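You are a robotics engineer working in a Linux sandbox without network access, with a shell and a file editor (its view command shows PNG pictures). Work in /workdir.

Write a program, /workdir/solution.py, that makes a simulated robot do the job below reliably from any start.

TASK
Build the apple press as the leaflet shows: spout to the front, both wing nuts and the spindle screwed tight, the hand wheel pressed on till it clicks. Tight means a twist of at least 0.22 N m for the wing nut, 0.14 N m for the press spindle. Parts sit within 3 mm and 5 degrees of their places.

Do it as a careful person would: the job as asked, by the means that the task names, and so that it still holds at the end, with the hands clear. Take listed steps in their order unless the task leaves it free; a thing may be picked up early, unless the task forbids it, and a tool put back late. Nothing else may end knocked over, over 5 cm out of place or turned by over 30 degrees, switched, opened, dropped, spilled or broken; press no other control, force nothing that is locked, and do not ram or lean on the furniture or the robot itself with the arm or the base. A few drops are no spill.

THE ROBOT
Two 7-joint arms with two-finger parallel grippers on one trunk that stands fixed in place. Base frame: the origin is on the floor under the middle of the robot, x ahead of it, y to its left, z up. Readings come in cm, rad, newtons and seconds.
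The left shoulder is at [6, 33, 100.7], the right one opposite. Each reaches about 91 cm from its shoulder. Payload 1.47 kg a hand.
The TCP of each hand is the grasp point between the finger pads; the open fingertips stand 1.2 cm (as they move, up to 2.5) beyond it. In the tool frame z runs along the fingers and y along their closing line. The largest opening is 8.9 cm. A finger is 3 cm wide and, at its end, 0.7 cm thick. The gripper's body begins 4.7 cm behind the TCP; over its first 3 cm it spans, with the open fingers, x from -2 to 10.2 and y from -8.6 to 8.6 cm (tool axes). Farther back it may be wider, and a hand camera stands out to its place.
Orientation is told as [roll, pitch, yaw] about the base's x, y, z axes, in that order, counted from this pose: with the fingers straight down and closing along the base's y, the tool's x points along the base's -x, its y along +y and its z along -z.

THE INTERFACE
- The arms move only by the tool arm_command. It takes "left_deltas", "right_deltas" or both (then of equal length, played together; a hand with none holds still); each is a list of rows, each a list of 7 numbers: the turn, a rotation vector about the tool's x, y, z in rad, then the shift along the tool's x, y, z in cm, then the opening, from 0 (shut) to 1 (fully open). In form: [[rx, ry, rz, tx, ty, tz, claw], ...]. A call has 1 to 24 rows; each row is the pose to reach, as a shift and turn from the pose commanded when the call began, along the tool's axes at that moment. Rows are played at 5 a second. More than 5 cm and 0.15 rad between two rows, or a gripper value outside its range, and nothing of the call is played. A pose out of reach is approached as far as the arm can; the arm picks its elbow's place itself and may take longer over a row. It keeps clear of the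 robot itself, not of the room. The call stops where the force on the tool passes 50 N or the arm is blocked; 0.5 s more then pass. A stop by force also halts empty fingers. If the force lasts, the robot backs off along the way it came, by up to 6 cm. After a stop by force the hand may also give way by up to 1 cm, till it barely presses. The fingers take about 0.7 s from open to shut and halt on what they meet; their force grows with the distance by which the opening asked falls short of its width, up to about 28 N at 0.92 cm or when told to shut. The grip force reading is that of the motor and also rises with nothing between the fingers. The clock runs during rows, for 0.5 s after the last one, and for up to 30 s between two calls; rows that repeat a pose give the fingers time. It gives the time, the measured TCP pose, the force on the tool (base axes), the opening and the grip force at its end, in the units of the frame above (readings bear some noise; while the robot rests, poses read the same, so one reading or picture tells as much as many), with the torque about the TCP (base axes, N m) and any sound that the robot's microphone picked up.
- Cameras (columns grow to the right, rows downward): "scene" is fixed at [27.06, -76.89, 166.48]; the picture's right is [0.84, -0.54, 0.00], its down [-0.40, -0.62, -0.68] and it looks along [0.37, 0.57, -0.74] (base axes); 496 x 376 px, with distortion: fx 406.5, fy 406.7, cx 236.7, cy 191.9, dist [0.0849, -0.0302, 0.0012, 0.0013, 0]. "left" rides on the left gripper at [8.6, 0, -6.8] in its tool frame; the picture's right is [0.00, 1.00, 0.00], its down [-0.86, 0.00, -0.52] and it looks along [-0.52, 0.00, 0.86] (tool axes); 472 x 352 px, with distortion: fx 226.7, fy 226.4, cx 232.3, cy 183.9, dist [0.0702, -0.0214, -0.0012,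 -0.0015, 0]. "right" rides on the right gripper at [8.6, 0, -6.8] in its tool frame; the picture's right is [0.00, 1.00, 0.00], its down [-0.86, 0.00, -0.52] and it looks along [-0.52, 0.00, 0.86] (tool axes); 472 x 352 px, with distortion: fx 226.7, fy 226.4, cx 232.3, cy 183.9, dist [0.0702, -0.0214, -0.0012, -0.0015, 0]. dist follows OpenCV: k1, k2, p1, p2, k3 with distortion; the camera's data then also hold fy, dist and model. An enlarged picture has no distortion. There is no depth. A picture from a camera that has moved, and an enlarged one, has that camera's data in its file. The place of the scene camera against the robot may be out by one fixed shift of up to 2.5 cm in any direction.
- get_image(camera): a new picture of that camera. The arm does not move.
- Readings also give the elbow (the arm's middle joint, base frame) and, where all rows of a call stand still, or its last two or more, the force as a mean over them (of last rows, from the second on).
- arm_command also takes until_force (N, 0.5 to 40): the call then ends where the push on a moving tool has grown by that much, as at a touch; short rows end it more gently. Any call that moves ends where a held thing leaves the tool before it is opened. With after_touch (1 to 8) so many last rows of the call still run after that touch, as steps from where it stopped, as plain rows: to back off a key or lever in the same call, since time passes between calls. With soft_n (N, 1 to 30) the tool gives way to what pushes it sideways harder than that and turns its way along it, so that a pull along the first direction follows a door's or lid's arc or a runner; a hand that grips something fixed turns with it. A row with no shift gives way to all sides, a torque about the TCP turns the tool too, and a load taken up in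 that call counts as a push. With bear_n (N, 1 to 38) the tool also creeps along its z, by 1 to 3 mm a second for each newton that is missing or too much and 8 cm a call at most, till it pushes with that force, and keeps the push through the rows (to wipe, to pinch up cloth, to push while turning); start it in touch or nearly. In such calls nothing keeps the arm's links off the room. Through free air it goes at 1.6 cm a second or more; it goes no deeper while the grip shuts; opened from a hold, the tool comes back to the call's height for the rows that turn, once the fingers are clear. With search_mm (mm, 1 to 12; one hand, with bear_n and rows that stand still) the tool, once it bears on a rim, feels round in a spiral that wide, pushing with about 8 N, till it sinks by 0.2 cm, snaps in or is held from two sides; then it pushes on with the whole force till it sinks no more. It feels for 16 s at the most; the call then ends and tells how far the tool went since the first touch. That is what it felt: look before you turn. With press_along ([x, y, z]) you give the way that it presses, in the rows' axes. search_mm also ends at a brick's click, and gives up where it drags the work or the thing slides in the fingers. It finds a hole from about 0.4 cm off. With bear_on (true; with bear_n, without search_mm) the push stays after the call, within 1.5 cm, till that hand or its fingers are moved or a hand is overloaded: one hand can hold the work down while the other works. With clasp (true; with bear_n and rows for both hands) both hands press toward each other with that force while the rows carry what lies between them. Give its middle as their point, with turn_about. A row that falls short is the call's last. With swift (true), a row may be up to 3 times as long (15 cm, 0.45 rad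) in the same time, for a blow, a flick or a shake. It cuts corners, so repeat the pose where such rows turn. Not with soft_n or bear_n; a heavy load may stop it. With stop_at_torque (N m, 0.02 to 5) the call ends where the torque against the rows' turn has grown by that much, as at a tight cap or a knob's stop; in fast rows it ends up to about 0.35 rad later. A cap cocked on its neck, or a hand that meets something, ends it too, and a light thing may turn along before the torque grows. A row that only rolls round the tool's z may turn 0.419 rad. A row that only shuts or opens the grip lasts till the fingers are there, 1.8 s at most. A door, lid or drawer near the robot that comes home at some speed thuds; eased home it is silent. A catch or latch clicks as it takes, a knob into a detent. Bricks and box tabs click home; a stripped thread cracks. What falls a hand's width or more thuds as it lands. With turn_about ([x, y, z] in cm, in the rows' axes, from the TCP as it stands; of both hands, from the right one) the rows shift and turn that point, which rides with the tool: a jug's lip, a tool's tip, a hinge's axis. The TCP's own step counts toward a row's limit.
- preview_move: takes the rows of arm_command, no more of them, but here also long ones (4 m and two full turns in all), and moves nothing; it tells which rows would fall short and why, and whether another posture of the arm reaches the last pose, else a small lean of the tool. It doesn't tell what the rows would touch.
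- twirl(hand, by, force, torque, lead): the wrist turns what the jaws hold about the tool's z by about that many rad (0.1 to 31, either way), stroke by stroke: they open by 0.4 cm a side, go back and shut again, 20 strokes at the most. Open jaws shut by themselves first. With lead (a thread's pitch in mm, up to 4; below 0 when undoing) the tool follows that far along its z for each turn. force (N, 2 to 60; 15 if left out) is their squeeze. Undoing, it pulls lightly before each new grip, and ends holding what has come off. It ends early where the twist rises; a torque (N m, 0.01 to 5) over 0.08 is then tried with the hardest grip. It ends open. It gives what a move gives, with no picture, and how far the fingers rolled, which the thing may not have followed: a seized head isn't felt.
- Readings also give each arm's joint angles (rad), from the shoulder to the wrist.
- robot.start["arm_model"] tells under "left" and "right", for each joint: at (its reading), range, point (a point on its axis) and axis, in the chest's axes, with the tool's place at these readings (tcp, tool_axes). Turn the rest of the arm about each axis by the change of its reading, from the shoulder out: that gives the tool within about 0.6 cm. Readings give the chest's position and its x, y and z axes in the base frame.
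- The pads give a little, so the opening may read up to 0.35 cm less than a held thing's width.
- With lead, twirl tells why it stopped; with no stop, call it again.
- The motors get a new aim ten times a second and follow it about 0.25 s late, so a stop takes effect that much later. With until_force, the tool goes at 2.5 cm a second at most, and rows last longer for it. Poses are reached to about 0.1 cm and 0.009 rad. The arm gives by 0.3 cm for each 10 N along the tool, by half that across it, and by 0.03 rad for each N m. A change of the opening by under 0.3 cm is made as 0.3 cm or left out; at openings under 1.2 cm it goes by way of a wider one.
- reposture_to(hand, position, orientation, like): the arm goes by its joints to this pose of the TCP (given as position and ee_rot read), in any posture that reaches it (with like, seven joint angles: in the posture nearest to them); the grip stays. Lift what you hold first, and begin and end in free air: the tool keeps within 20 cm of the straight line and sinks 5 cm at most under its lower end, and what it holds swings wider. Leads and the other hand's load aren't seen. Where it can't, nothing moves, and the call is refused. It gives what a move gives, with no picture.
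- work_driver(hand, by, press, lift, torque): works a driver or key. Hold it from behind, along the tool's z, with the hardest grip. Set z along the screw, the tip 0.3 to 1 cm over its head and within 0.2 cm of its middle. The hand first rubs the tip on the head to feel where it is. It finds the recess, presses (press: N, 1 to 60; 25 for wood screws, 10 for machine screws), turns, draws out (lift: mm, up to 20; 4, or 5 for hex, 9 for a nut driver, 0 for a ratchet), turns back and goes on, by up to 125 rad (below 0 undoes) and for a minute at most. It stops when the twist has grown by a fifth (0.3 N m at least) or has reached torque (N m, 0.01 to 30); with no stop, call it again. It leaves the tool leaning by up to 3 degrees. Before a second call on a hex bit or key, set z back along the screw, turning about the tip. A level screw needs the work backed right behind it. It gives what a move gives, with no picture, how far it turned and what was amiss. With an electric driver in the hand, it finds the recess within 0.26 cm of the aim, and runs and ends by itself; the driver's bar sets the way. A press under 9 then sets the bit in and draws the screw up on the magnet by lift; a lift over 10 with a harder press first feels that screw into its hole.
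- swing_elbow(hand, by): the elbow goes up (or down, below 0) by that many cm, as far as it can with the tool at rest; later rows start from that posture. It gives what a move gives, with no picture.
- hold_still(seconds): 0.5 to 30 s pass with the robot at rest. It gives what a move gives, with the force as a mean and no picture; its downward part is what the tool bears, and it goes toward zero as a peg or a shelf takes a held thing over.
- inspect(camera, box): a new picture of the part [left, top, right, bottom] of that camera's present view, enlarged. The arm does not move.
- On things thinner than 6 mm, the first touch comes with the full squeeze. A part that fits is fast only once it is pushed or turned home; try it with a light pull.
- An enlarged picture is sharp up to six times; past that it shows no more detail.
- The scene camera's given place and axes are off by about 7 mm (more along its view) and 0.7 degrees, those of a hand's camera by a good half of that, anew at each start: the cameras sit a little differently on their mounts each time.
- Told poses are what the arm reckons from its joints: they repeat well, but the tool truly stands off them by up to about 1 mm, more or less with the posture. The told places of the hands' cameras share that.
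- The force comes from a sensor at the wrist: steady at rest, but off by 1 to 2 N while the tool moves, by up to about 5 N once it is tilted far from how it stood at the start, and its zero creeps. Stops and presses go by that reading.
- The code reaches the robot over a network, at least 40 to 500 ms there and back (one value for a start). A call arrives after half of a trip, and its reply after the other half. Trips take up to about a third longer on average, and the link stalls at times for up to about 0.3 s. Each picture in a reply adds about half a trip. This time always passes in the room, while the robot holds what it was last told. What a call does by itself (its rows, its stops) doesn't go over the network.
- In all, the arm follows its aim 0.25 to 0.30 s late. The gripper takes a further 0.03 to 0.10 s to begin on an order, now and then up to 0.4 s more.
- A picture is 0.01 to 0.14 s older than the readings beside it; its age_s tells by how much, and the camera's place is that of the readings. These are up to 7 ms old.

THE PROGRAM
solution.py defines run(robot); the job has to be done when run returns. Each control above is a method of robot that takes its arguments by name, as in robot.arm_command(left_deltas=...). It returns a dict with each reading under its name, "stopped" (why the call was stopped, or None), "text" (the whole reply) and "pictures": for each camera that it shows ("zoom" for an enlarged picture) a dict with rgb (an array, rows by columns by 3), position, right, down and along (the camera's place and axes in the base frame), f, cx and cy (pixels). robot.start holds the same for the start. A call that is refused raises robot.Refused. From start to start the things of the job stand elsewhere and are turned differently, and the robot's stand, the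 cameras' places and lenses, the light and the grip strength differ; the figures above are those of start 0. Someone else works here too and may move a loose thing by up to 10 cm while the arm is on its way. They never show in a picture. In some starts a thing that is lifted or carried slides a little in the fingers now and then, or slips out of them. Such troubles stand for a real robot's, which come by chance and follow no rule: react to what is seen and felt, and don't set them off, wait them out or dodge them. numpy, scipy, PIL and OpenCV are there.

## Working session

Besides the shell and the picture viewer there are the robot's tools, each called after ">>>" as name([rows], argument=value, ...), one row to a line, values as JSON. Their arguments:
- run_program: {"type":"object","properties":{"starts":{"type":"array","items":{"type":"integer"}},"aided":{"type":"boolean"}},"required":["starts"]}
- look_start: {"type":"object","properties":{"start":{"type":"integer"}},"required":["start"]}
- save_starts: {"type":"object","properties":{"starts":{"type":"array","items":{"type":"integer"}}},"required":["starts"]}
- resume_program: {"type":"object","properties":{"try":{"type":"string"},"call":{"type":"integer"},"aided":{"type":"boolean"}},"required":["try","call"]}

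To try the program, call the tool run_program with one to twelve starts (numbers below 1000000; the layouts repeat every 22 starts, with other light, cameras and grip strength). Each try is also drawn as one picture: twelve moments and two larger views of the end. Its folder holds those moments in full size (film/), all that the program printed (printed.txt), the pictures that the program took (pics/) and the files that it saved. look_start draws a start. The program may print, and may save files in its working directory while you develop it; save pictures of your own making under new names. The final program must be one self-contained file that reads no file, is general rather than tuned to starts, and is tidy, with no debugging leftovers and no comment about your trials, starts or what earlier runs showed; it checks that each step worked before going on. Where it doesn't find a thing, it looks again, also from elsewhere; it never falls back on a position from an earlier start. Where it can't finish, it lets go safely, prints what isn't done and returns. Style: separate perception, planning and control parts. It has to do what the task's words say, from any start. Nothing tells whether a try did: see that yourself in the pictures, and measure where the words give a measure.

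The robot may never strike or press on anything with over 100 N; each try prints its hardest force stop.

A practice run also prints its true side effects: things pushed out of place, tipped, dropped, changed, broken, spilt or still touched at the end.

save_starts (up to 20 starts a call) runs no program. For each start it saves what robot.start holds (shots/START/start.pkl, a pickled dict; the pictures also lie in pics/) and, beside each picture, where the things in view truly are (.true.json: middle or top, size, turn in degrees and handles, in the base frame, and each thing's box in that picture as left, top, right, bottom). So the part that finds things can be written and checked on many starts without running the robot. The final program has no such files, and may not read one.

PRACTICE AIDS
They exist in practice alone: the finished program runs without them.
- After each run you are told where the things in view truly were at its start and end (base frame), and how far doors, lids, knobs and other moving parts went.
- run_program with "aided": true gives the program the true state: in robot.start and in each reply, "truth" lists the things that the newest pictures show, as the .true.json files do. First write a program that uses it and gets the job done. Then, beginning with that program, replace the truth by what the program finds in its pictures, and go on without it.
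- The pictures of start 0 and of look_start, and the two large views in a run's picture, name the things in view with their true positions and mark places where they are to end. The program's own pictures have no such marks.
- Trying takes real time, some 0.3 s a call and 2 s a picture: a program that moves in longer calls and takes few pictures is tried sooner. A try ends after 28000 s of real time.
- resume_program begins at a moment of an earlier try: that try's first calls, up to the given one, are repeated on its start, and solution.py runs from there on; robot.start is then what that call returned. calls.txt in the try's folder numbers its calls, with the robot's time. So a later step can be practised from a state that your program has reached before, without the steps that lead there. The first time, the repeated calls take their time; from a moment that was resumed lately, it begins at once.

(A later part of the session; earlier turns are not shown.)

```bash
cd /workdir && ls -la src dev tools && wc -l src/*.py && cat src/g_control.py
```

```text
dev:
total 56
drwxr-xr-x  2 agent agent 4096 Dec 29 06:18 .
drwxr-xr-x 15 agent agent 4096 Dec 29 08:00 ..
-rw-r--r--  1 agent agent 2056 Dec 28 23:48 _m.py
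-rw-r--r--  1 agent agent 4989 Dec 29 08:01 _state.py
-rw-r--r--  1 agent agent 1235 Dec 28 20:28 e1.py
-rw-r--r--  1 agent agent 1042 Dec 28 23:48 e2.py
-rw-r--r--  1 agent agent 9524 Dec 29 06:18 hooks.py
-rw-r--r--  1 agent agent  615 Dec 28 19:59 t1.py
-rw-r--r--  1 agent agent 1014 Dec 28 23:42 t2.py
-rw-r--r--  1 agent agent  664 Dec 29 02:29 t3.py
-rw-r--r--  1 agent agent 1174 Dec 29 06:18 t4.py

src:
total 156
drwxr-xr-x  2 agent agent  4096 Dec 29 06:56 .
drwxr-xr-x 15 agent agent  4096 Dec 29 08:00 ..
-rw-r--r--  1 agent agent 10967 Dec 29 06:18 a_geometry.py
-rw-r--r--  1 agent agent 13152 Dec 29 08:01 b_parts.py
-rw-r--r--  1 agent agent 15346 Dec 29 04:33 c_fitting.py
-rw-r--r--  1 agent agent 13838 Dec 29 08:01 d_finding.py
-rw-r--r--  1 agent agent  5889 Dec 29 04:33 e_kinematics.py
-rw-r--r--  1 agent agent 29439 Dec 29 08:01 f_planning.py
-rw-r--r--  1 agent agent 10702 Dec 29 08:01 g_control.py
-rw-r--r--  1 agent agent 12314 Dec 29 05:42 h_lookout.py
-rw-r--r--  1 agent agent 10475 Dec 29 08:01 i_handling.py
-rw-r--r--  1 agent agent  8156 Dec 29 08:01 j_assembly.py

tools:
total 68
drwxr-xr-x  2 agent agent 4096 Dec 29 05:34 .
drwxr-xr-x 15 agent agent 4096 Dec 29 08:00 ..
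-rw-r--r--  1 agent agent 4878 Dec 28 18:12 ba2.py
-rw-r--r--  1 agent agent  271 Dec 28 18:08 bad.py
-rw-r--r--  1 agent agent 1956 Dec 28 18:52 det.py
-rw-r--r--  1 agent agent 5677 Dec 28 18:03 dims.py
-rw-r--r--  1 agent agent 3492 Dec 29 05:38 env.py
-rw-r--r--  1 agent agent  208 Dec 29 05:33 f.sh
-rw-r--r--  1 agent agent 1570 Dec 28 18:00 meas.py
-rw-r--r--  1 agent agent  783 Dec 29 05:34 mont.py
-rw-r--r--  1 agent agent 3092 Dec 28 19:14 plan.py
-rw-r--r--  1 agent agent 2499 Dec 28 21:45 refine.py
-rw-r--r--  1 agent agent  305 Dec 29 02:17 sub.py
-rw-r--r--  1 agent agent 1135 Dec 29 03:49 trace.py
-rw-r--r--  1 agent agent  423 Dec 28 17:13 vm.py
   256 src/a_geometry.py
   247 src/b_parts.py
   303 src/c_fitting.py
   263 src/d_finding.py
   107 src/e_kinematics.py
   579 src/f_planning.py
   219 src/g_control.py
   239 src/h_lookout.py
   225 src/i_handling.py
   183 src/j_assembly.py
  2621 total


# ======================================================================================
# Control: moving the hands
# ======================================================================================

FAST, STEADY, SLOW, CREEP = 3.0, 1.0, 0.35, 0.1
ROW_TURN, ROWS_PER_CALL = 0.11, 22
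HARDEST_GRIP, SNUG = 28.0, 0.08
DOWN = turn(y=PI)


def line(start, goal, step):
    """Poses on the straight way between two poses, at most `step` apart."""
    distance, angle = gap(start, goal)
    count = int(max(distance / step, angle / ROW_TURN)) + 1
    return [blend(start, goal, (k + 1) / count) for k in range(count)]


def outward(x, y, z, tilt):
    """A tool pose with the camera on the far side and the fingers tilted away from the robot."""
    return shift(x, y, z) @ turn(z=PI) @ turn(y=tilt) @ DOWN


class Hand:
    """One arm with its gripper and camera.

    `aim` is the pose last commanded, `load` the thing that the hand holds, `grasp` that thing's pose in it,
    and `span` the opening with which it was taken.
    """

    def __init__(self, robot, readings, sounds, name, arm):
        self.robot, self.readings, self.sounds, self.name, self.arm = robot, readings, sounds, name, arm
        self.lens = {key: value for key, value in robot.start["pictures"][name].items() if key != "rgb"}
        self.mount, self.balance = CAMERA_MOUNT, 1.0
        self.aim, self.claw, self.load, self.grasp, self.span = self.pose, 1.0, None, EYE, 0.0
        self.rest = outward(40, 1.5 * arm.shoulder[1], 112, 25 * DEG)

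    def read(self, key):
        return np.array(self.readings[self.name + "_" + key], float)

    @property
    def pose(self):
        return frame(self.read("position"), Rotation.from_euler("xyz", self.read("ee_rot")).as_matrix().T) @ DOWN

    @property
    def joints(self):
        return self.read("joint angles")

    @property
    def width(self):
        return float(self.read("grip_width"))

    @property
    def balls(self):
        return hand_with(self.width, (self.load.kind.shape, self.grasp) if self.load else None)

    def call(self, control, **arguments):
        """Calls a control of the robot and keeps its readings. Gives why it was stopped, or None."""
        try:
            reply = getattr(self.robot, control)(**arguments)
        except self.robot.Refused as refusal:
            raise Trouble("%s was refused: %s" % (control, refusal))
        self.readings.update(reply)
        self.sounds.append(str(reply.get("heard", "")))
        if self.load:
            self.load.pose = self.pose @ self.grasp
            if "left the tool" in (reply["stopped"] or "") or self.width < 0.8 * self.span - 0.1:
                self.aim = self.pose
                raise Lost(self.load, "slipped")
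        return reply["stopped"]

    def rows(self, steps, **guards):
        """Plays rows of (turn, shift), and rests at the last."""
        rows = [[*map(float, step), self.claw] for step in steps]
        return self.call("arm_command", **{self.name + "_deltas": rows + 2 * rows[-1:]}, **guards)

    def follow(self, poses, **guards):
        """Leads the tool through poses, one a row. Gives why it was stopped, or None."""
        for first in range(0, len(poses), ROWS_PER_CALL):
            path = np.array([self.aim, *poses[first:first + ROWS_PER_CALL]])
            stopped = self.rows([(*rotvec(step), *step[:3, 3]) for step in inv(self.aim) @ path[1:]], **guards)
            if stopped:
                way = [pose for a, b in zip(path, path[1:]) for pose in [a, *line(a, b, 0.05)]]
                self.aim = min(way, key=lambda pose: np.linalg.norm((pose - self.pose)[:3, 3])) if guards else self.pose
                return stopped
            self.aim = path[-1]
        return None

    def pass_through(self, poses):
        """Follows poses in free air, checks that the last is reached, and corrects the reckoned aim by it."""
        stopped = self.follow(poses)
        miss = inv(self.aim) @ self.pose
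        shifts, angles = (error - np.clip(error, -grain, grain) for error, grain in ((miss[:3, 3], 0.08), (rotvec(miss), 0.006)))
        self.aim = self.aim @ shift(*shifts) @ turn(*angles)
        if stopped or gap(self.pose, poses[-1])[0] > 1.0:
            raise Trouble("the %s hand did not arrive: %s" % (self.name, stopped or "out of reach"))

    def go(self, goal, step=STEADY):
        distance, angle = gap(self.aim, goal)
        if distance > 0.03 or angle > 0.003:
            self.pass_through(line(self.aim, goal, step))

    def feel(self, goal, step, force):
        """Moves toward a pose till something is touched, and tells whether it was."""
        return self.follow(line(self.aim, goal, step), until_force=force) is not None

    def seek(self, force, width):
        """Bears down, and feels round in a spiral (mm wide) till the load sinks in."""
        self.rows([np.zeros(6)], bear_n=force, search_mm=width, press_along=(-self.aim[2, :3]).tolist())
        self.aim = self.pose

    def twirl(self, angle, lead):
        """Turns a screw stroke by stroke, and tells whether it came to a stop. The jaws end open."""
        stopped = self.call("twirl", hand=self.name, by=angle, lead=lead, torque=SNUG, force=HARDEST_GRIP)
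        self.aim, self.claw = self.pose, self.width / FULL_OPENING
        return stopped is not None

    def twist(self, torque):
        """Rolls the shut hand slowly clockwise, and tells whether what it holds took the torque."""
        unloaded, reached = self.read("ft_torque")[2], False
        for _ in range(4):
            missing = torque - (self.read("ft_torque")[2] - unloaded)
            stopped = self.rows([(0, 0, 0.02 * (k + 1), 0, 0, 0) for k in range(ROWS_PER_CALL)], stop_at_torque=max(missing, 0.02))
            self.aim = self.pose
            if reached := self.read("ft_torque")[2] - unloaded > 0.9 * torque:
                break
        return reached

    def relax(self):
        """Stops pushing: the aim goes to where the tool is."""
        if gap(self.aim, self.pose)[0] > 0.15:
            self.follow(line(self.aim, self.pose, SLOW))

    def swing(self, first, last):
        """Leads the tool along the way that it takes when all joints turn at once between two postures."""
        tools = self.arm.chain(np.linspace(first, last, 21))[0]
        steps = np.array([gap(a, b) for a, b in zip(tools, tools[1:])])
        count = 2 + int(1.25 * 20 * (steps / (FAST, ROW_TURN)).max())
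        shares = np.linspace(0, 1, count + 1)[1:, None]
        self.pass_through(self.arm.chain(first + (last - first) * (shares - 0.04 * np.sin(2 * PI * shares)))[0])

    def take_posture(self, pose, joints):
        angles = Rotation.from_matrix((pose @ DOWN)[:3, :3]).as_euler("xyz")
        self.call("reposture_to", hand=self.name, position=pose[:3, 3].tolist(), orientation=angles.tolist(), like=joints.tolist())
        self.call("hold_still", seconds=0.6)
        self.aim = pose if gap(pose, self.pose)[0] < 0.2 else self.pose

    def open_to(self, opening):
        claw = float(np.clip(opening / FULL_OPENING, 0, 1))
        if abs(claw - self.claw) > 0.01:
            self.claw = claw
            self.rows([np.zeros(6)])

    def picture(self, box):
        return self.robot.inspect(camera=self.name, box=[int(side) for side in box])["pictures"]["zoom"]

    def view_of(self, picture, tool, opening, distance=48.0):
        return View(picture, tool @ self.mount, [(finger_screen(round(opening, 1)), tool)], self.balance, distance)

    def pixels(self, points):
        """Where points lie in the camera's whole, distorted picture."""
        p = apply(inv(self.pose @ self.mount), points)
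        flat = np.clip(p[:, :2] / np.maximum(p[:, 2:], 1.0), -1.2, 1.2)
        squares, (k1, k2) = (flat ** 2).sum(1, keepdims=True), self.lens["dist"][:2]
        return flat * (1 + k1 * squares + k2 * squares ** 2) * self.lens["f"] + (self.lens["cx"], self.lens["cy"])

    def look(self, points, margin=1.0):
        """An enlarged view that takes in the points, as far as the camera sees them."""
        pixels, size = self.pixels(points), np.array(self.robot.start["pictures"][self.name]["rgb"].shape[1::-1])
        distance = max(5.0, apply(inv(self.pose @ self.mount), np.mean(points, axis=0))[2])
        border = margin * self.lens["f"] / distance
        low, high = np.clip(pixels.min(0) - border, 0, size), np.clip(pixels.max(0) + border, 0, size)
        half = size * np.clip(((high - low) / size).max(), 1 / 6, 1) / 2
        centre = np.clip((low + high) / 2, half, size - half)
        return self.view_of(self.picture([*centre - half, *centre + half]), self.pose, self.width, distance)


class Mover:
    """Moves the hands about the scene, one at a time, while the other rests at its side."""

    def __init__(self, robot):
        self.readings, self.sounds = dict(robot.start), []
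        chest = frame(robot.start["chest position"], robot.start["chest axes"])
        arms = {name: Arm(robot.start["arm_model"][name], chest) for name in ("right", "left")}
        self.hands = {name: Hand(robot, self.readings, self.sounds, name, arm) for name, arm in arms.items()}
        self.scene = Scene()
        self.planner = Planner(arms, self.scene)

    def heard_snap(self):
        return any("snap" in sound or "click" in sound for sound in self.sounds)

    def unfold(self):
        """Brings both arms to rest, in the kind of posture that the planner reckons with."""
        for hand in self.hands.values():
            hand.take_posture(hand.rest, hand.arm.solve(hand.rest)[0][0])

    def rest(self, hand):
        if gap(hand.pose, hand.rest)[0] > 3:
            self._travel(hand, hand.rest, hand.arm.solve(hand.rest)[0][0])

    def travel(self, hand, goal, joints=None, opening=None):
        """Goes through free air to a pose, and on the way sets the fingers of an empty hand."""
        for other in self.hands.values():
            if other is not hand:
                self.rest(other)
        self._travel(hand, goal, hand.arm.solve(goal, joints)[0][0], opening)

    def _travel(self, hand, goal, joints, opening=None):
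        arriving = hand.balls if opening is None else hand_with(opening)
        out, postures, into = self.planner.route(hand.name, (hand.aim, hand.joints, hand.balls), (goal, joints, arriving), [hand.load])
        hand.go(out, STEADY if hand.load else 2 * STEADY)
        if opening is not None:
            hand.claw = min(1.0, opening / FULL_OPENING)
        for first, last in zip(postures, postures[1:]):
            hand.swing(first, last)
        if np.abs(hand.joints - postures[-1]).max() > 0.5:
            hand.take_posture(into, postures[-1])
        hand.go(goal, STEADY)
```

```bash
cd /workdir && cat src/i_handling.py
```

```text
# ======================================================================================
# Control: taking parts up, putting them down, screwing and pressing
# ======================================================================================

TOUCH, BUMP, DRAG = 5.0, 8.0, 38.0
SEATED, MOST_GIVE = 0.4, 4.4


@dataclass(frozen=True)
class Thread:
    """The pitch (mm) of a screw, the torque (N m) with which it is tightened, and the number of the site for that."""
    pitch: float
    torque: float
    site: int


def between_pads(hand, thing, hold):
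    """A thing's pose in the hand, once the jaws have pushed it to their middle."""
    grasp = inv(hand.pose) @ thing.pose
    return shift(y=-apply(grasp, hold.grip.site.at[:3, 3])[1]) @ grasp


class Handler:
    """Takes parts from berth to berth and fastens them, checking each stage by sight and touch."""

    def __init__(self, mover, lookout):
        self.mover, self.lookout = mover, lookout
        self.scene, self.planner, self.hands = mover.scene, mover.planner, mover.hands

    def reach_for(self, thing, hold, spreads):
        """Brings an open hand round a thing, by a fresh look at it, and gives that hand."""
        hand, thing.pose = self.hands[hold.hand], hold.part
        with self.planner.on_trial(hold):
            self.mover.travel(hand, hold.standoff, hold.joints, hold.opening)
            if not self.lookout.sight(hand, thing, spreads):
                raise Lost(thing)
        thing.pose = nearest_twin(thing.kind, thing.pose, hold.part)
        tool = thing.pose @ hold.grip.tool
        if gap(tool, hold.tool)[0] > 0.8 or gap(tool, hold.tool)[1] > 6 * DEG:
            raise Trouble("the %s stands otherwise than was planned for" % thing.kind.name)
        tool = shift(z=-hold.grip.site.sink) @ tool
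        hand.go(shift(*hold.away) @ tool)
        if hand.feel(tool, SLOW, BUMP) and hand.feel(tool, SLOW, BUMP):
            self.back_off(hand, thing, hold)
        return hand

    def back_off(self, hand, thing, hold):
        hand.open_to(hold.opening)
        hand.go(shift(*hold.away) @ thing.pose @ hold.grip.tool)
        self.planner.ban(hold)
        raise Lost(thing, "could not be gripped")

    def grip(self, thing, hold, spreads=ON_LEVEL):
        hand = self.reach_for(thing, hold, spreads)
        hand.open_to(0)
        width = hold.grip.site.width
        if abs(hand.width - width + 0.1) > min(0.4, 0.6 * width):
            self.back_off(hand, thing, hold)
        return hand

    def take(self, thing, move):
        hand = self.grip(thing, move.take)
        self.mover.sounds.clear()
        hand.load, hand.grasp, hand.span, thing.host = thing, between_pads(hand, thing, move.take), hand.width, None
        hand.go(shift(z=move.source.entry + HOVER) @ hand.aim, 2 * SLOW)
        self.lookout.check_grasp(hand)
        return hand

    def aim(self, hand, berth, pose, spreads):
        """Where the load has to go, by a fresh look at it and at what is to receive it."""
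        self.lookout.check_grasp(hand)
        if berth.host is None:
            return pose
        before = berth.host.pose
        self.lookout.check_host(hand, berth.host, spreads)
        return berth.host.pose @ inv(before) @ pose

    def lower(self, hand, pose, entry):
        """Lowers the load to a pose till it bears, and gives by how much it stands proud."""
        tool = pose @ inv(hand.grasp)
        hand.go(shift(z=entry + 0.4) @ tool, SLOW)
        heights = np.arange(entry + 0.4, -1.2, -CREEP)
        heights = heights[(heights > entry - 0.6) | (heights < 0.6) | (np.arange(len(heights)) % 3 == 0)]
        proud = np.inf
        for _ in range(4):
            hand.follow(shifted(tool, heights[heights < hand.aim[2, 3] - tool[2, 3], None] * UP), until_force=TOUCH)
            before, proud = proud, hand.load.pose[2, 3] - pose[2, 3]
            if proud < 0.12 or before - proud < 0.08:
                break
        return proud

    def insert(self, hand, berth, pose):
        """Lowers the load into a berth, feeling for the way in if need be. Gives the pose reached, or None."""
        for spreads in (NEAR_LEVEL, ON_LEVEL):
            pose = self.aim(hand, berth, pose, spreads)
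            if self.lower(hand, pose, berth.entry) < (SEATED if berth.host else HOVER):
                return pose
            if berth.host:
                hand.seek(BUMP, 3)
                proud = hand.load.pose[2, 3] - pose[2, 3]
                if proud < SEATED:
                    hand.feel(shift(z=proud) @ pose @ inv(hand.grasp), CREEP, 3.0)
                    return pose
            hand.go(shift(z=pose[2, 3] + berth.entry + HOVER - hand.load.pose[2, 3]) @ hand.aim, SLOW)
        return None

    def let_go(self, hand, hold):
        hand.relax()
        hand.load = None
        hand.open_to(hold.opening)
        hand.go(shift(*hold.away) @ hand.aim, 2 * SLOW)

    def put(self, hand, hold, berth):
        """Leaves the load in a berth."""
        thing = hand.load
        self.mover.travel(hand, shift(z=berth.entry + HOVER) @ hold.part @ inv(hand.grasp), hold.joints)
        pose = self.insert(hand, berth, hold.part)
        if pose is None:
            self.planner.ban(hold)
            raise Lost(berth.host or thing, "did not take the " + thing.kind.name if berth.host else "found no footing")
        self.let_go(hand, hold)
        thing.pose, thing.host = pose @ inv(hold.part) @ berth.rest, berth.host
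        if not (self.lookout.sight(hand, thing, AS_LEFT) or self.lookout.confirm(thing, AS_LEFT)):
            raise Lost(thing)

    def carry(self, thing, plan):
        """Makes the move that `plan` gives."""
        move = self.planner.routable(thing, plan)
        self.put(self.take(thing, move), move.leave, move.target)
        return move

    def bring(self, thing, goal):
        """Brings a part to its goal, changing the grip on the way where that is needed."""
        for _ in range(4):
            if self.carry(thing, lambda: self.planner.next_move(thing, goal)).target is goal:
                return
        raise Trouble("the %s did not get to its place" % thing.kind.name)

    def nudge(self, thing, hold, change):
        """Slides a part a little on its seat, if it can be gripped."""
        pose = thing.pose
        with contextlib.suppress(Trouble):
            hand = self.grip(thing, hold)
            try:
                hand.go(change @ thing.pose @ inv(between_pads(hand, thing, hold)), CREEP)
                pose = change @ pose
            finally:
                self.let_go(hand, hold)
        thing.pose = nearest_twin(thing.kind, thing.pose, pose)
        self.scene.move(thing, pose)

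    def set_down(self, hand):
        """Lays whatever the jaws still hold on a free part of the table, and opens them."""
        thing = hand.load
        hand.span = 0.0
        hand.call("hold_still", seconds=1.0)
        if hand.width > 0.15:
            self.mover.travel(hand, *self.planner.free_ground(hand.name, hand.pose, hand.balls, [thing]))
            hand.feel(shift(z=-4 * HOVER) @ hand.aim, SLOW / 2, TOUCH)
            hand.relax()
        hand.load = None
        hand.open_to(hand.width + 2.4)

    def pull(self, base, hold, offset):
        """Drags the base by one of its posts; the aim runs ahead, as the arm gives under the load."""
        hand = self.grip(base, hold)
        start, way = hand.aim, unit(offset)
        for _ in range(4):
            missing = min(way @ (offset - (hand.pose - start)[:3, 3]), MOST_GIVE - gap(hand.aim, hand.pose)[0])
            if missing < 0.3 or hand.feel(shift(*missing * way) @ hand.aim, SLOW, DRAG):
                break
        moved = (hand.pose - start)[:3, 3] * (1, 1, 0)
        post = np.argmin(np.linalg.norm(posts_of(base.pose) - start[:3, 3], axis=1))
        base.pose = dragged(base.pose, post, moved)[-1]
        self.let_go(hand, hold)
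        if not self.lookout.sight(hand, base, reach=1.5):
            raise Lost(base)

    def run_down(self, thing, seat, thread):
        """Turns a part that stands on its thread till it meets its seat."""
        hold = self.planner.turning_hold(thing, seat)
        hand = self.reach_for(thing, hold, ON_AXIS)
        for _ in range(8):
            stopped = hand.twirl(4 * PI, thread.pitch)
            hand.open_to(hold.opening)
            gripped = hand.pose @ inv(hold.grip.tool)
            thing.pose = shift(*thing.pose[:2, 3], gripped[2, 3]) @ turn(z=yaw_of(gripped))
            if not self.lookout.sight(hand, thing, ON_AXIS) or stopped:
                break
            hand.go(nearest_twin(thing.kind, thing.pose, gripped) @ hold.grip.tool, SLOW)
        hand.go(shift(*hold.away) @ hand.aim, 2 * SLOW)
        if abs(thing.pose[2, 3] - seat[2, 3]) > SEATED:
            raise Trouble("the %s has not gone down to its seat" % thing.kind.name)
        thing.pose = shift(z=seat[2, 3] - thing.pose[2, 3]) @ thing.pose

    def tighten(self, thing, seat, thread):
        """Tightens a seated screw in a grip that can't slide round it."""
        hold = self.planner.turning_hold(thing, seat, thread.site)
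        hand = self.grip(thing, hold, ON_AXIS)
        tight = hand.twist(thread.torque)
        self.let_go(hand, hold)
        if not (tight and self.lookout.sight(hand, thing, ON_AXIS)):
            self.planner.ban(hold)
            raise Trouble("the %s is not tight" % thing.kind.name)
        thing.pose = shift(z=seat[2, 3] - thing.pose[2, 3]) @ thing.pose

    def press(self, thing, seat):
        """Pushes a part home with the shut fingers, harder and harder till it is heard to snap on."""
        hold = self.planner.turning_hold(thing, seat)
        hand, top = self.hands[hold.hand], corners_of(thing)[:, 2].max()
        tool = shift(z=top + fingertip(0) - hold.tool[2, 3]) @ hold.tool
        self.mover.travel(hand, shift(z=HOVER) @ tool, hold.joints, 0)
        hand.open_to(0)
        hand.feel(shift(z=-HOVER) @ tool, SLOW / 2, TOUCH)
        for force in (20.0, 30.0, 40.0, None):
            if not self.mover.heard_snap():
                hand.relax()
                hand.follow(line(hand.aim, shift(z=-MOST_GIVE) @ hand.aim, 0.21), **({"until_force": force} if force else {}))
        hand.relax()
        hand.go(shift(z=3.0) @ tool, 2 * SLOW)
        if not self.mover.heard_snap():
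            raise Trouble("the %s did not snap on" % thing.kind.name)
        thing.pose = shift(z=seat[2, 3] - thing.pose[2, 3]) @ thing.pose
```

```bash
cd /workdir && cat src/j_assembly.py && grep -n "def turning_hold" -A40 src/f_planning.py && cat src/e_kinematics.py
```

```text
# ======================================================================================
# Control: the steps of the leaflet
# ======================================================================================

ATTEMPTS = 10
NUT_THREAD, SPINDLE_THREAD = Thread(1.25, 0.33, -1), Thread(1.75, 0.21, 0)
CONCENTRIC, TRUE_DISTANCE, TRUE_ANGLE = ("pan", "disc", "hoop", "plate"), 0.15, 2 * DEG


@dataclass(eq=False)
class Step:
    """A part goes to `place` in the frame of its host, over the length `entry`.

    A part that is fastened first rests higher by `travel`; it is then screwed down or, with no thread, pressed down.
    With `centring`, the step ends with a check that the round parts stand in the middle of the base.
    """
    title: str
    part: str
    host: str = None
    place: np.ndarray = None
    entry: float = 0.0
    travel: float = 0.0
    thread: Thread = None
    centring: bool = False


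def leaflet():
    sides = {"first": -POST_X, "second": POST_X}
    yield Step("base within reach", "base")
    yield Step("juice pan", "pan", "base", shift(z=BASE_TOP), 1.3, centring=True)
    yield Step("basket disc", "disc", "pan", shift(z=PAN_FLOOR), 1.2, centring=True)
    for number, k in enumerate((2, 6, 1, 3, 5, 7, 0, 4), 1):
        yield Step("stave %d" % number, "stave", "disc", slot(k), DISC_FACE - SLOT_FLOOR, centring=number == 8)
    yield Step("basket hoop", "hoop", "disc", shift(z=SLOT_FLOOR + STAVE_LENGTH - HOOP_RECESS), HOOP_RECESS, centring=True)
    yield Step("pressing plate", "plate", "base", shift(z=BASE_TOP + PAN_FLOOR + DISC_TOP), 5.2, centring=True)
    for side, x in sides.items():
        yield Step(side + " spacer", "spacer", "base", shift(x, 0, POST_TOP), ROD_TOP - POST_TOP)
    yield Step("cross beam", "beam", "base", shift(z=BEAM_LEVEL), ROD_TOP - BEAM_LEVEL)
    for side, x in sides.items():
        seat = BEAM_LEVEL + BEAM_TOP
        yield Step(side + " wing nut", "nut", "base", shift(x, 0, seat), NUT_SLIDE, ROD_TOP - NUT_SLIDE - seat, NUT_THREAD)
    yield Step("spindle", "spindle", "beam", shift(z=BUSH_TOP - THREAD_LENGTH), SPINDLE_SLIDE,
               THREAD_LENGTH - SPINDLE_SLIDE, SPINDLE_THREAD)
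    yield Step("hand wheel", "wheel", "spindle", shift(z=COLLAR_TOP), PIN_TOP - COLLAR_TOP - SNAP_DEPTH, SNAP_DEPTH,
               centring=True)


def true_place(thing, scene):
    """The pose in which a round part stands in the middle of the base, and square to it if that shows.

    Once the staves are in, the disc can only be moved with the pan, so the two share what they are apart.
    """
    base = scene.one("base")
    middle = base.pose[:2, 3]
    if thing.kind.name == "pan" and scene.of("stave", True):
        middle = middle + (thing.pose - scene.one("disc").pose)[:2, 3] / 2
    return shift(*middle, thing.pose[2, 3]) @ turn(z=yaw_of(base.pose if thing.kind.spins else thing.pose))


class Assembly:
    """Works through the leaflet, and tries a step again when something has gone wrong."""

    def __init__(self, robot):
        self.mover = Mover(robot)
        self.lookout = Lookout(self.mover)
        self.handler = Handler(self.mover, self.lookout)
        self.scene, self.planner = self.mover.scene, self.mover.planner
        self.steps, self.fitted, self.finished = list(leaflet()), {}, {}

    def undone(self):
        return [step for step in self.steps if self.finished.get(step) not in self.scene.things]

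    def place_base(self):
        scene, planner, base = self.scene, self.planner, self.scene.one("base")
        walk = Walk(planner)
        way = walk.plan()
        keep_out = [(base.kind.shape, pose) for pose in way[::3] + way[-1:]]
        for thing in [t for t in scene.things if t is not base and t.kind.sites and walk.room(way, [t]).min() < 1.0]:
            self.handler.carry(thing, lambda: planner.move_aside(thing, keep_out))
        for _ in range(20):
            pull = walk.shortfall(base.pose) > 0 and walk.next_pull(base.pose, scene.things, (7, 5, 3, 1.5))
            if not pull:
                break
            self.handler.pull(base, walk.hold(*pull), pull[1])
        return base

    def fit_part(self, step):
        """Brings a part to where it rests before it is fastened, and checks that it sits there."""
        scene, host, place = self.scene, self.scene.one(step.host), shift(z=step.travel) @ step.place
        goal = Berth(host.pose @ place, step.entry, host)
        loose = scene.of(step.part, False)
        thing = self.planner.easiest([t for t in loose if t.host is host] or loose, goal)
        self.handler.bring(thing, goal)
        distance, angle = gap(thing.pose, host.pose @ place)
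        if step.part not in CONCENTRIC and (distance > 0.25 or angle > 3.5 * DEG):
            raise Trouble("the %s sits askew" % step.part)
        return thing

    def true_up(self):
        """Centres on the base the round parts, which have some play in their seats; the lowest comes first."""
        base = self.scene.one("base")
        things = [thing for name in CONCENTRIC for thing in self.scene.of(name, True)]
        for _ in range(5):
            self.lookout.compare(base, things)
            for thing in things:
                place = true_place(thing, self.scene)
                distance, angle = gap(thing.pose, place)
                hold = (distance > TRUE_DISTANCE or angle > TRUE_ANGLE) and self.planner.holds(thing, Berth(thing.pose)).best()
                if hold:
                    self.handler.nudge(thing, hold, place @ inv(thing.pose))
                    break
            else:
                return

    def work_on(self, step):
        scene = self.scene
        if self.fitted.get(step) not in scene.things:
            if not scene.of(step.part, False):
                self.lookout.find(KINDS[step.part])
            self.fitted[step] = self.fit_part(step) if step.host else self.place_base()
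            self.fitted[step].placed = True
        thing = self.fitted[step]
        if step.thread:
            self.handler.run_down(thing, thing.host.pose @ step.place, step.thread)
            self.handler.tighten(thing, thing.host.pose @ step.place, step.thread)
        elif step.travel:
            self.handler.press(thing, thing.host.pose @ step.place)
        if step.centring:
            self.true_up()
        self.finished[step] = thing

    def free_hands(self):
        """Sets down what is still held, and gives those things."""
        loads = [(hand, hand.load) for hand in self.mover.hands.values() if hand.load]
        for hand, _ in loads:
            self.handler.set_down(hand)
        return [load for _, load in loads]

    def attempt(self, step, lost):
        """One attempt at a step; `lost` lists the things that have to be looked for first."""
        try:
            for thing in self.free_hands():
                lost[:] = [other for other in lost if other is not thing] + [thing]
            while lost:
                self.lookout.recover(lost.pop())
            self.work_on(step)
            self.planner.banned.clear()
        except Trouble as trouble:
            print("%s: %s" % (step.title, trouble))
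            lost += [trouble.thing] if isinstance(trouble, Lost) else []

    def build(self):
        self.mover.unfold()
        self.lookout.get_bearings()
        self.go_on()

    def go_on(self):
        attempts, lost = collections.Counter(), []
        while (steps := self.undone()) and attempts[steps[0]] < ATTEMPTS:
            attempts[steps[0]] += 1
            self.attempt(steps[0], lost)

    def withdraw(self):
        """Lets go of everything and takes the hands out of the way."""
        with contextlib.suppress(Trouble):
            self.free_hands()
        for hand in self.mover.hands.values():
            with contextlib.suppress(Trouble):
                self.mover.rest(hand)


def run(robot):
    assembly = Assembly(robot)
    try:
        assembly.build()
    except Trouble as trouble:
        print(trouble)
    finally:
        assembly.withdraw()
    undone = assembly.undone()
    print("Not done: " + ", ".join(step.title for step in undone) if undone else "The press is built.")
401:    def turning_hold(self, thing, seat, site=0):
402-        """A hold from straight above on one of a screw's sites, which stays free while the screw goes down to its seat."""
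403-        drop = thing.pose[2, 3] - seat[2, 3]
404-        holds = self.holds(thing, Berth(shift(z=-drop) @ thing.pose, drop, upright=True))
405-        centred = np.array([grip.site is thing.kind.sites[site] and abs(grip.tool[2, 2]) > 0.999 for grip in holds.grips])
406-        holds.costs[~centred[holds.keys % len(holds.grips)]] = np.inf
407-        hold = holds.best()
408-        if hold is None:
409-            raise Trouble("no hold from which to turn the " + thing.kind.name)
410-        return replace(hold, tool=shift(z=drop) @ hold.tool)
411-
412-    def free_ground(self, hand, tool, balls, but):
413-        """A tool pose just over a free part of the table, leaning as the tool does now, and its posture."""
414-        scene, arm = self.scene, self.arms[hand]
415-        low = carried(tool, balls)
416-        height = tool[2, 3] - (low[:, 2] - low[:, 3]).min() + scene.level + 2 * HOVER
417-        cells = lattice(4.0, 100, 100, 0) + UP * height
418-        cells = cells[scene.table.distance(cells) < -7]
419-        poses = np.vstack([shifted(spin @ shift(*-tool[:3, 3]) @ tool, cells) for spin in turns(6)])
420-        joints, good = arm.solve(poses)
421-        poses, joints = poses[good], joints[good]
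422-        lowered, good = arm.solve(shifted(poses, -3 * HOVER * UP), joints)
423-        room = np.where(good, room_at(arm, lowered, balls, bodies(scene.things, but), -np.inf), 0)
424-        if not (room > 1.0).any():
425-            raise Trouble("no free place on the table")
426-        k = np.argmin(np.where(room > 1.0, arm.strain(joints) - room + 0.02 * np.linalg.norm((poses - tool)[:, :3, 3], axis=1), np.inf))
427-        return poses[k], joints[k]
428-
429-    def exits(self, arm, end, later_balls, obstacles, floor, margins):
430-        """Ends of straight ways from a pose to where the later balls, too, are in free air, as (length, pose, joints).
431-
432-        The ways keep the first of the margins that any of them can keep.
433-        """
434-        def is_free(pose):
435-            return clearance(carried(pose, later_balls), obstacles, floor) > TRANSIT_CLEARANCE + 0.1
436-
437-        @functools.cache
438-        def course(number):
439-            poses = shifted(tool, lengths[:, None] * ways[number])
440-            postures, good = arm.solve(poses, joints)
441-            room = clearance(np.concatenate([carried(poses, balls), arm.forearm(postures)], 1), obstacles, self.scene.level)


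# ======================================================================================
# Planning: the arm's kinematics
# ======================================================================================

def frame(position, axes):
    pose = shift(*position)
    pose[:3, :3] = Rotation.from_matrix(np.transpose(axes)).as_matrix()
    return pose


def shifted(poses, offsets):
    """Poses moved by offsets in the base frame; both broadcast."""
    shape = np.broadcast_shapes(poses.shape[:-2], np.shape(offsets)[:-1])
    moved = np.broadcast_to(poses, shape + (4, 4)).copy()
    moved[..., :3, 3] += offsets
    return moved


def carried(poses, balls):
    """Balls (x, y, z, radius) that are given in the tool frame, for each of many tool poses."""
    centres = balls[:, :3] @ poses[..., :3, :3].swapaxes(-1, -2) + poses[..., None, :3, 3]
    return np.concatenate([centres, np.broadcast_to(balls[:, 3:], centres.shape[:-1] + (1,))], -1)


class Arm:
    """Forward and inverse kinematics of one arm, for many postures at once."""

    STRAIGHTEST_ELBOW = 2.43
    KEEP_NEAR_ZERO = np.array([0, 0, 0.6, 0, 0.15, 0, 0])

    def __init__(self, model, chest):
        self.rest = np.array(model["at"])
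        self.low, self.high = (np.array(model["range"]) + (0.1, -0.1)).T
        self.low[3], self.high[3], self.high[5] = 0.5, self.STRAIGHTEST_ELBOW, 2.3
        self.points, self.axes = apply(chest, model["point"]), unit(model["axis"]) @ chest[:3, :3].T
        self.tool = chest @ frame(model["tcp"], model["tool_axes"])
        self.shoulder = self.points[0]
        self.crosses = np.array([np.cross(np.eye(3), axis) for axis in self.axes])

    def chain(self, joints):
        """Per posture: the tool's pose, a point on each joint's axis and the direction of that axis."""
        count = len(joints)
        rotation, offset = np.tile(np.eye(3), (count, 1, 1)), np.zeros((count, 3))
        points, axes = np.empty((count, 7, 3)), np.empty((count, 7, 3))
        for k, cross in enumerate(self.crosses):
            points[:, k], axes[:, k] = rotation @ self.points[k] + offset, rotation @ self.axes[k]
            angle = (joints[:, k] - self.rest[k])[:, None, None]
            rotation = rotation @ (np.eye(3) + np.sin(angle) * cross + (1 - np.cos(angle)) * (cross @ cross))
            offset = points[:, k] - rotation @ self.points[k]
        tools = np.tile(EYE, (count, 1, 1))
        tools[:, :3, :3], tools[:, :3, 3] = rotation @ self.tool[:3, :3], rotation @ self.tool[:3, 3] + offset
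        return tools, points, axes

    def seeds(self, poses):
        wrists = poses[:, :3, 3] - 25 * poses[:, :3, 2] - self.shoulder
        bearing = np.arctan2(wrists[:, 1], wrists[:, 0])
        outward = np.cos(bearing) * poses[:, 0, 2] + np.sin(bearing) * poses[:, 1, 2]
        joints = np.tile([0, 0.3, 0, 1.7, 0, 0, 0.0], (len(poses), 1))
        joints[:, 0], joints[:, 5] = bearing * self.axes[0, 2], 1.4 - np.arctan2(outward, -poses[:, 2, 2])
        tools, _, axes = self.chain(joints)
        have, want = tools[:, :3, 0], poses[:, :3, 0]
        joints[:, 6] = np.arctan2((np.cross(have, want) * axes[:, 6]).sum(1), (have * want).sum(1))
        return joints

    def solve(self, poses, seeds=None):
        """Postures for tool poses, with the elbow up, and which of them are good. Given seeds, it stays near them."""
        poses = poses.reshape(-1, 4, 4)
        fresh = seeds is None
        joints = self.seeds(poses) if fresh else np.array(np.broadcast_to(seeds, (len(poses), 7)))
        miss = np.full(len(poses), np.inf)
        active = np.flatnonzero(np.linalg.norm(poses[:, :3, 3] - 24.7 * poses[:, :3, 2] - self.shoulder, axis=1) < 73)
        for round_ in range(24 if fresh else 12):
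            if not len(active):
                break
            tools, points, axes = self.chain(joints[active])
            turned = poses[active, :3, :3] @ tools[:, :3, :3].swapaxes(1, 2)
            error = np.hstack([(poses[active, :3, 3] - tools[:, :3, 3]) / 30, Rotation.from_matrix(turned).as_rotvec()])
            miss[active] = np.linalg.norm(error, axis=1)
            jacobian = np.concatenate([np.cross(axes, tools[:, None, :3, 3] - points) / 30, axes], 2)
            bias = -self.KEEP_NEAR_ZERO * joints[active] * (fresh and round_ < 14)
            error -= (bias[:, None] @ jacobian)[:, 0]
            step = bias + (jacobian @ np.linalg.solve(jacobian.swapaxes(1, 2) @ jacobian + 4e-4 * np.eye(6), error[..., None]))[..., 0]
            largest = np.abs(step).max(1)
            joints[active] += step * np.minimum(1, 0.45 / (largest + 1e-9))[:, None]
            joints[active, 3] = np.minimum(joints[active, 3], self.STRAIGHTEST_ELBOW + 0.1)
            active = active[(largest > 0.01) | (miss[active] > 1e-3)]
        if fresh:
            joints[:, 6] = wrap(joints[:, 6])
        return joints, (miss < 4e-3) & (joints > self.low).all(1) & (joints < self.high).all(1)

    def strain(self, joints):
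        """How awkward postures are: stretched, twisted, or near a limit or the wrist's dead point."""
        size = np.abs(joints)
        return (1.5 * ramp(size[:, 3], 2.1, self.STRAIGHTEST_ELBOW) + 1.2 * ramp(size[:, 6], 2.3, 3.0) + 0.05 * size[:, 6]
                + 0.6 * size[:, 2] + 0.3 * size[:, 4] + 0.5 * ramp(size[:, 5], 0.25, 0.0))

    def forearm(self, joints):
        """Balls that cover the forearm and the wrist."""
        _, points, axes = self.chain(joints)
        wrist = points[:, 5]
        back = axes[:, 4] * np.sign(((points[:, 3] - wrist) * axes[:, 4]).sum(1, keepdims=True))
        centres = [wrist + length * back for length in (12, 18, 24)]
        for side in (-axes[:, 5], axes[:, 5]):
            centres += [wrist + 3.5 * side, wrist + 6 * back + 2.5 * side, (wrist + points[:, 6]) / 2 + side]
        return np.pad(np.stack(centres, 1), ((0, 0), (0, 0), (0, 1)), constant_values=6.0)
```

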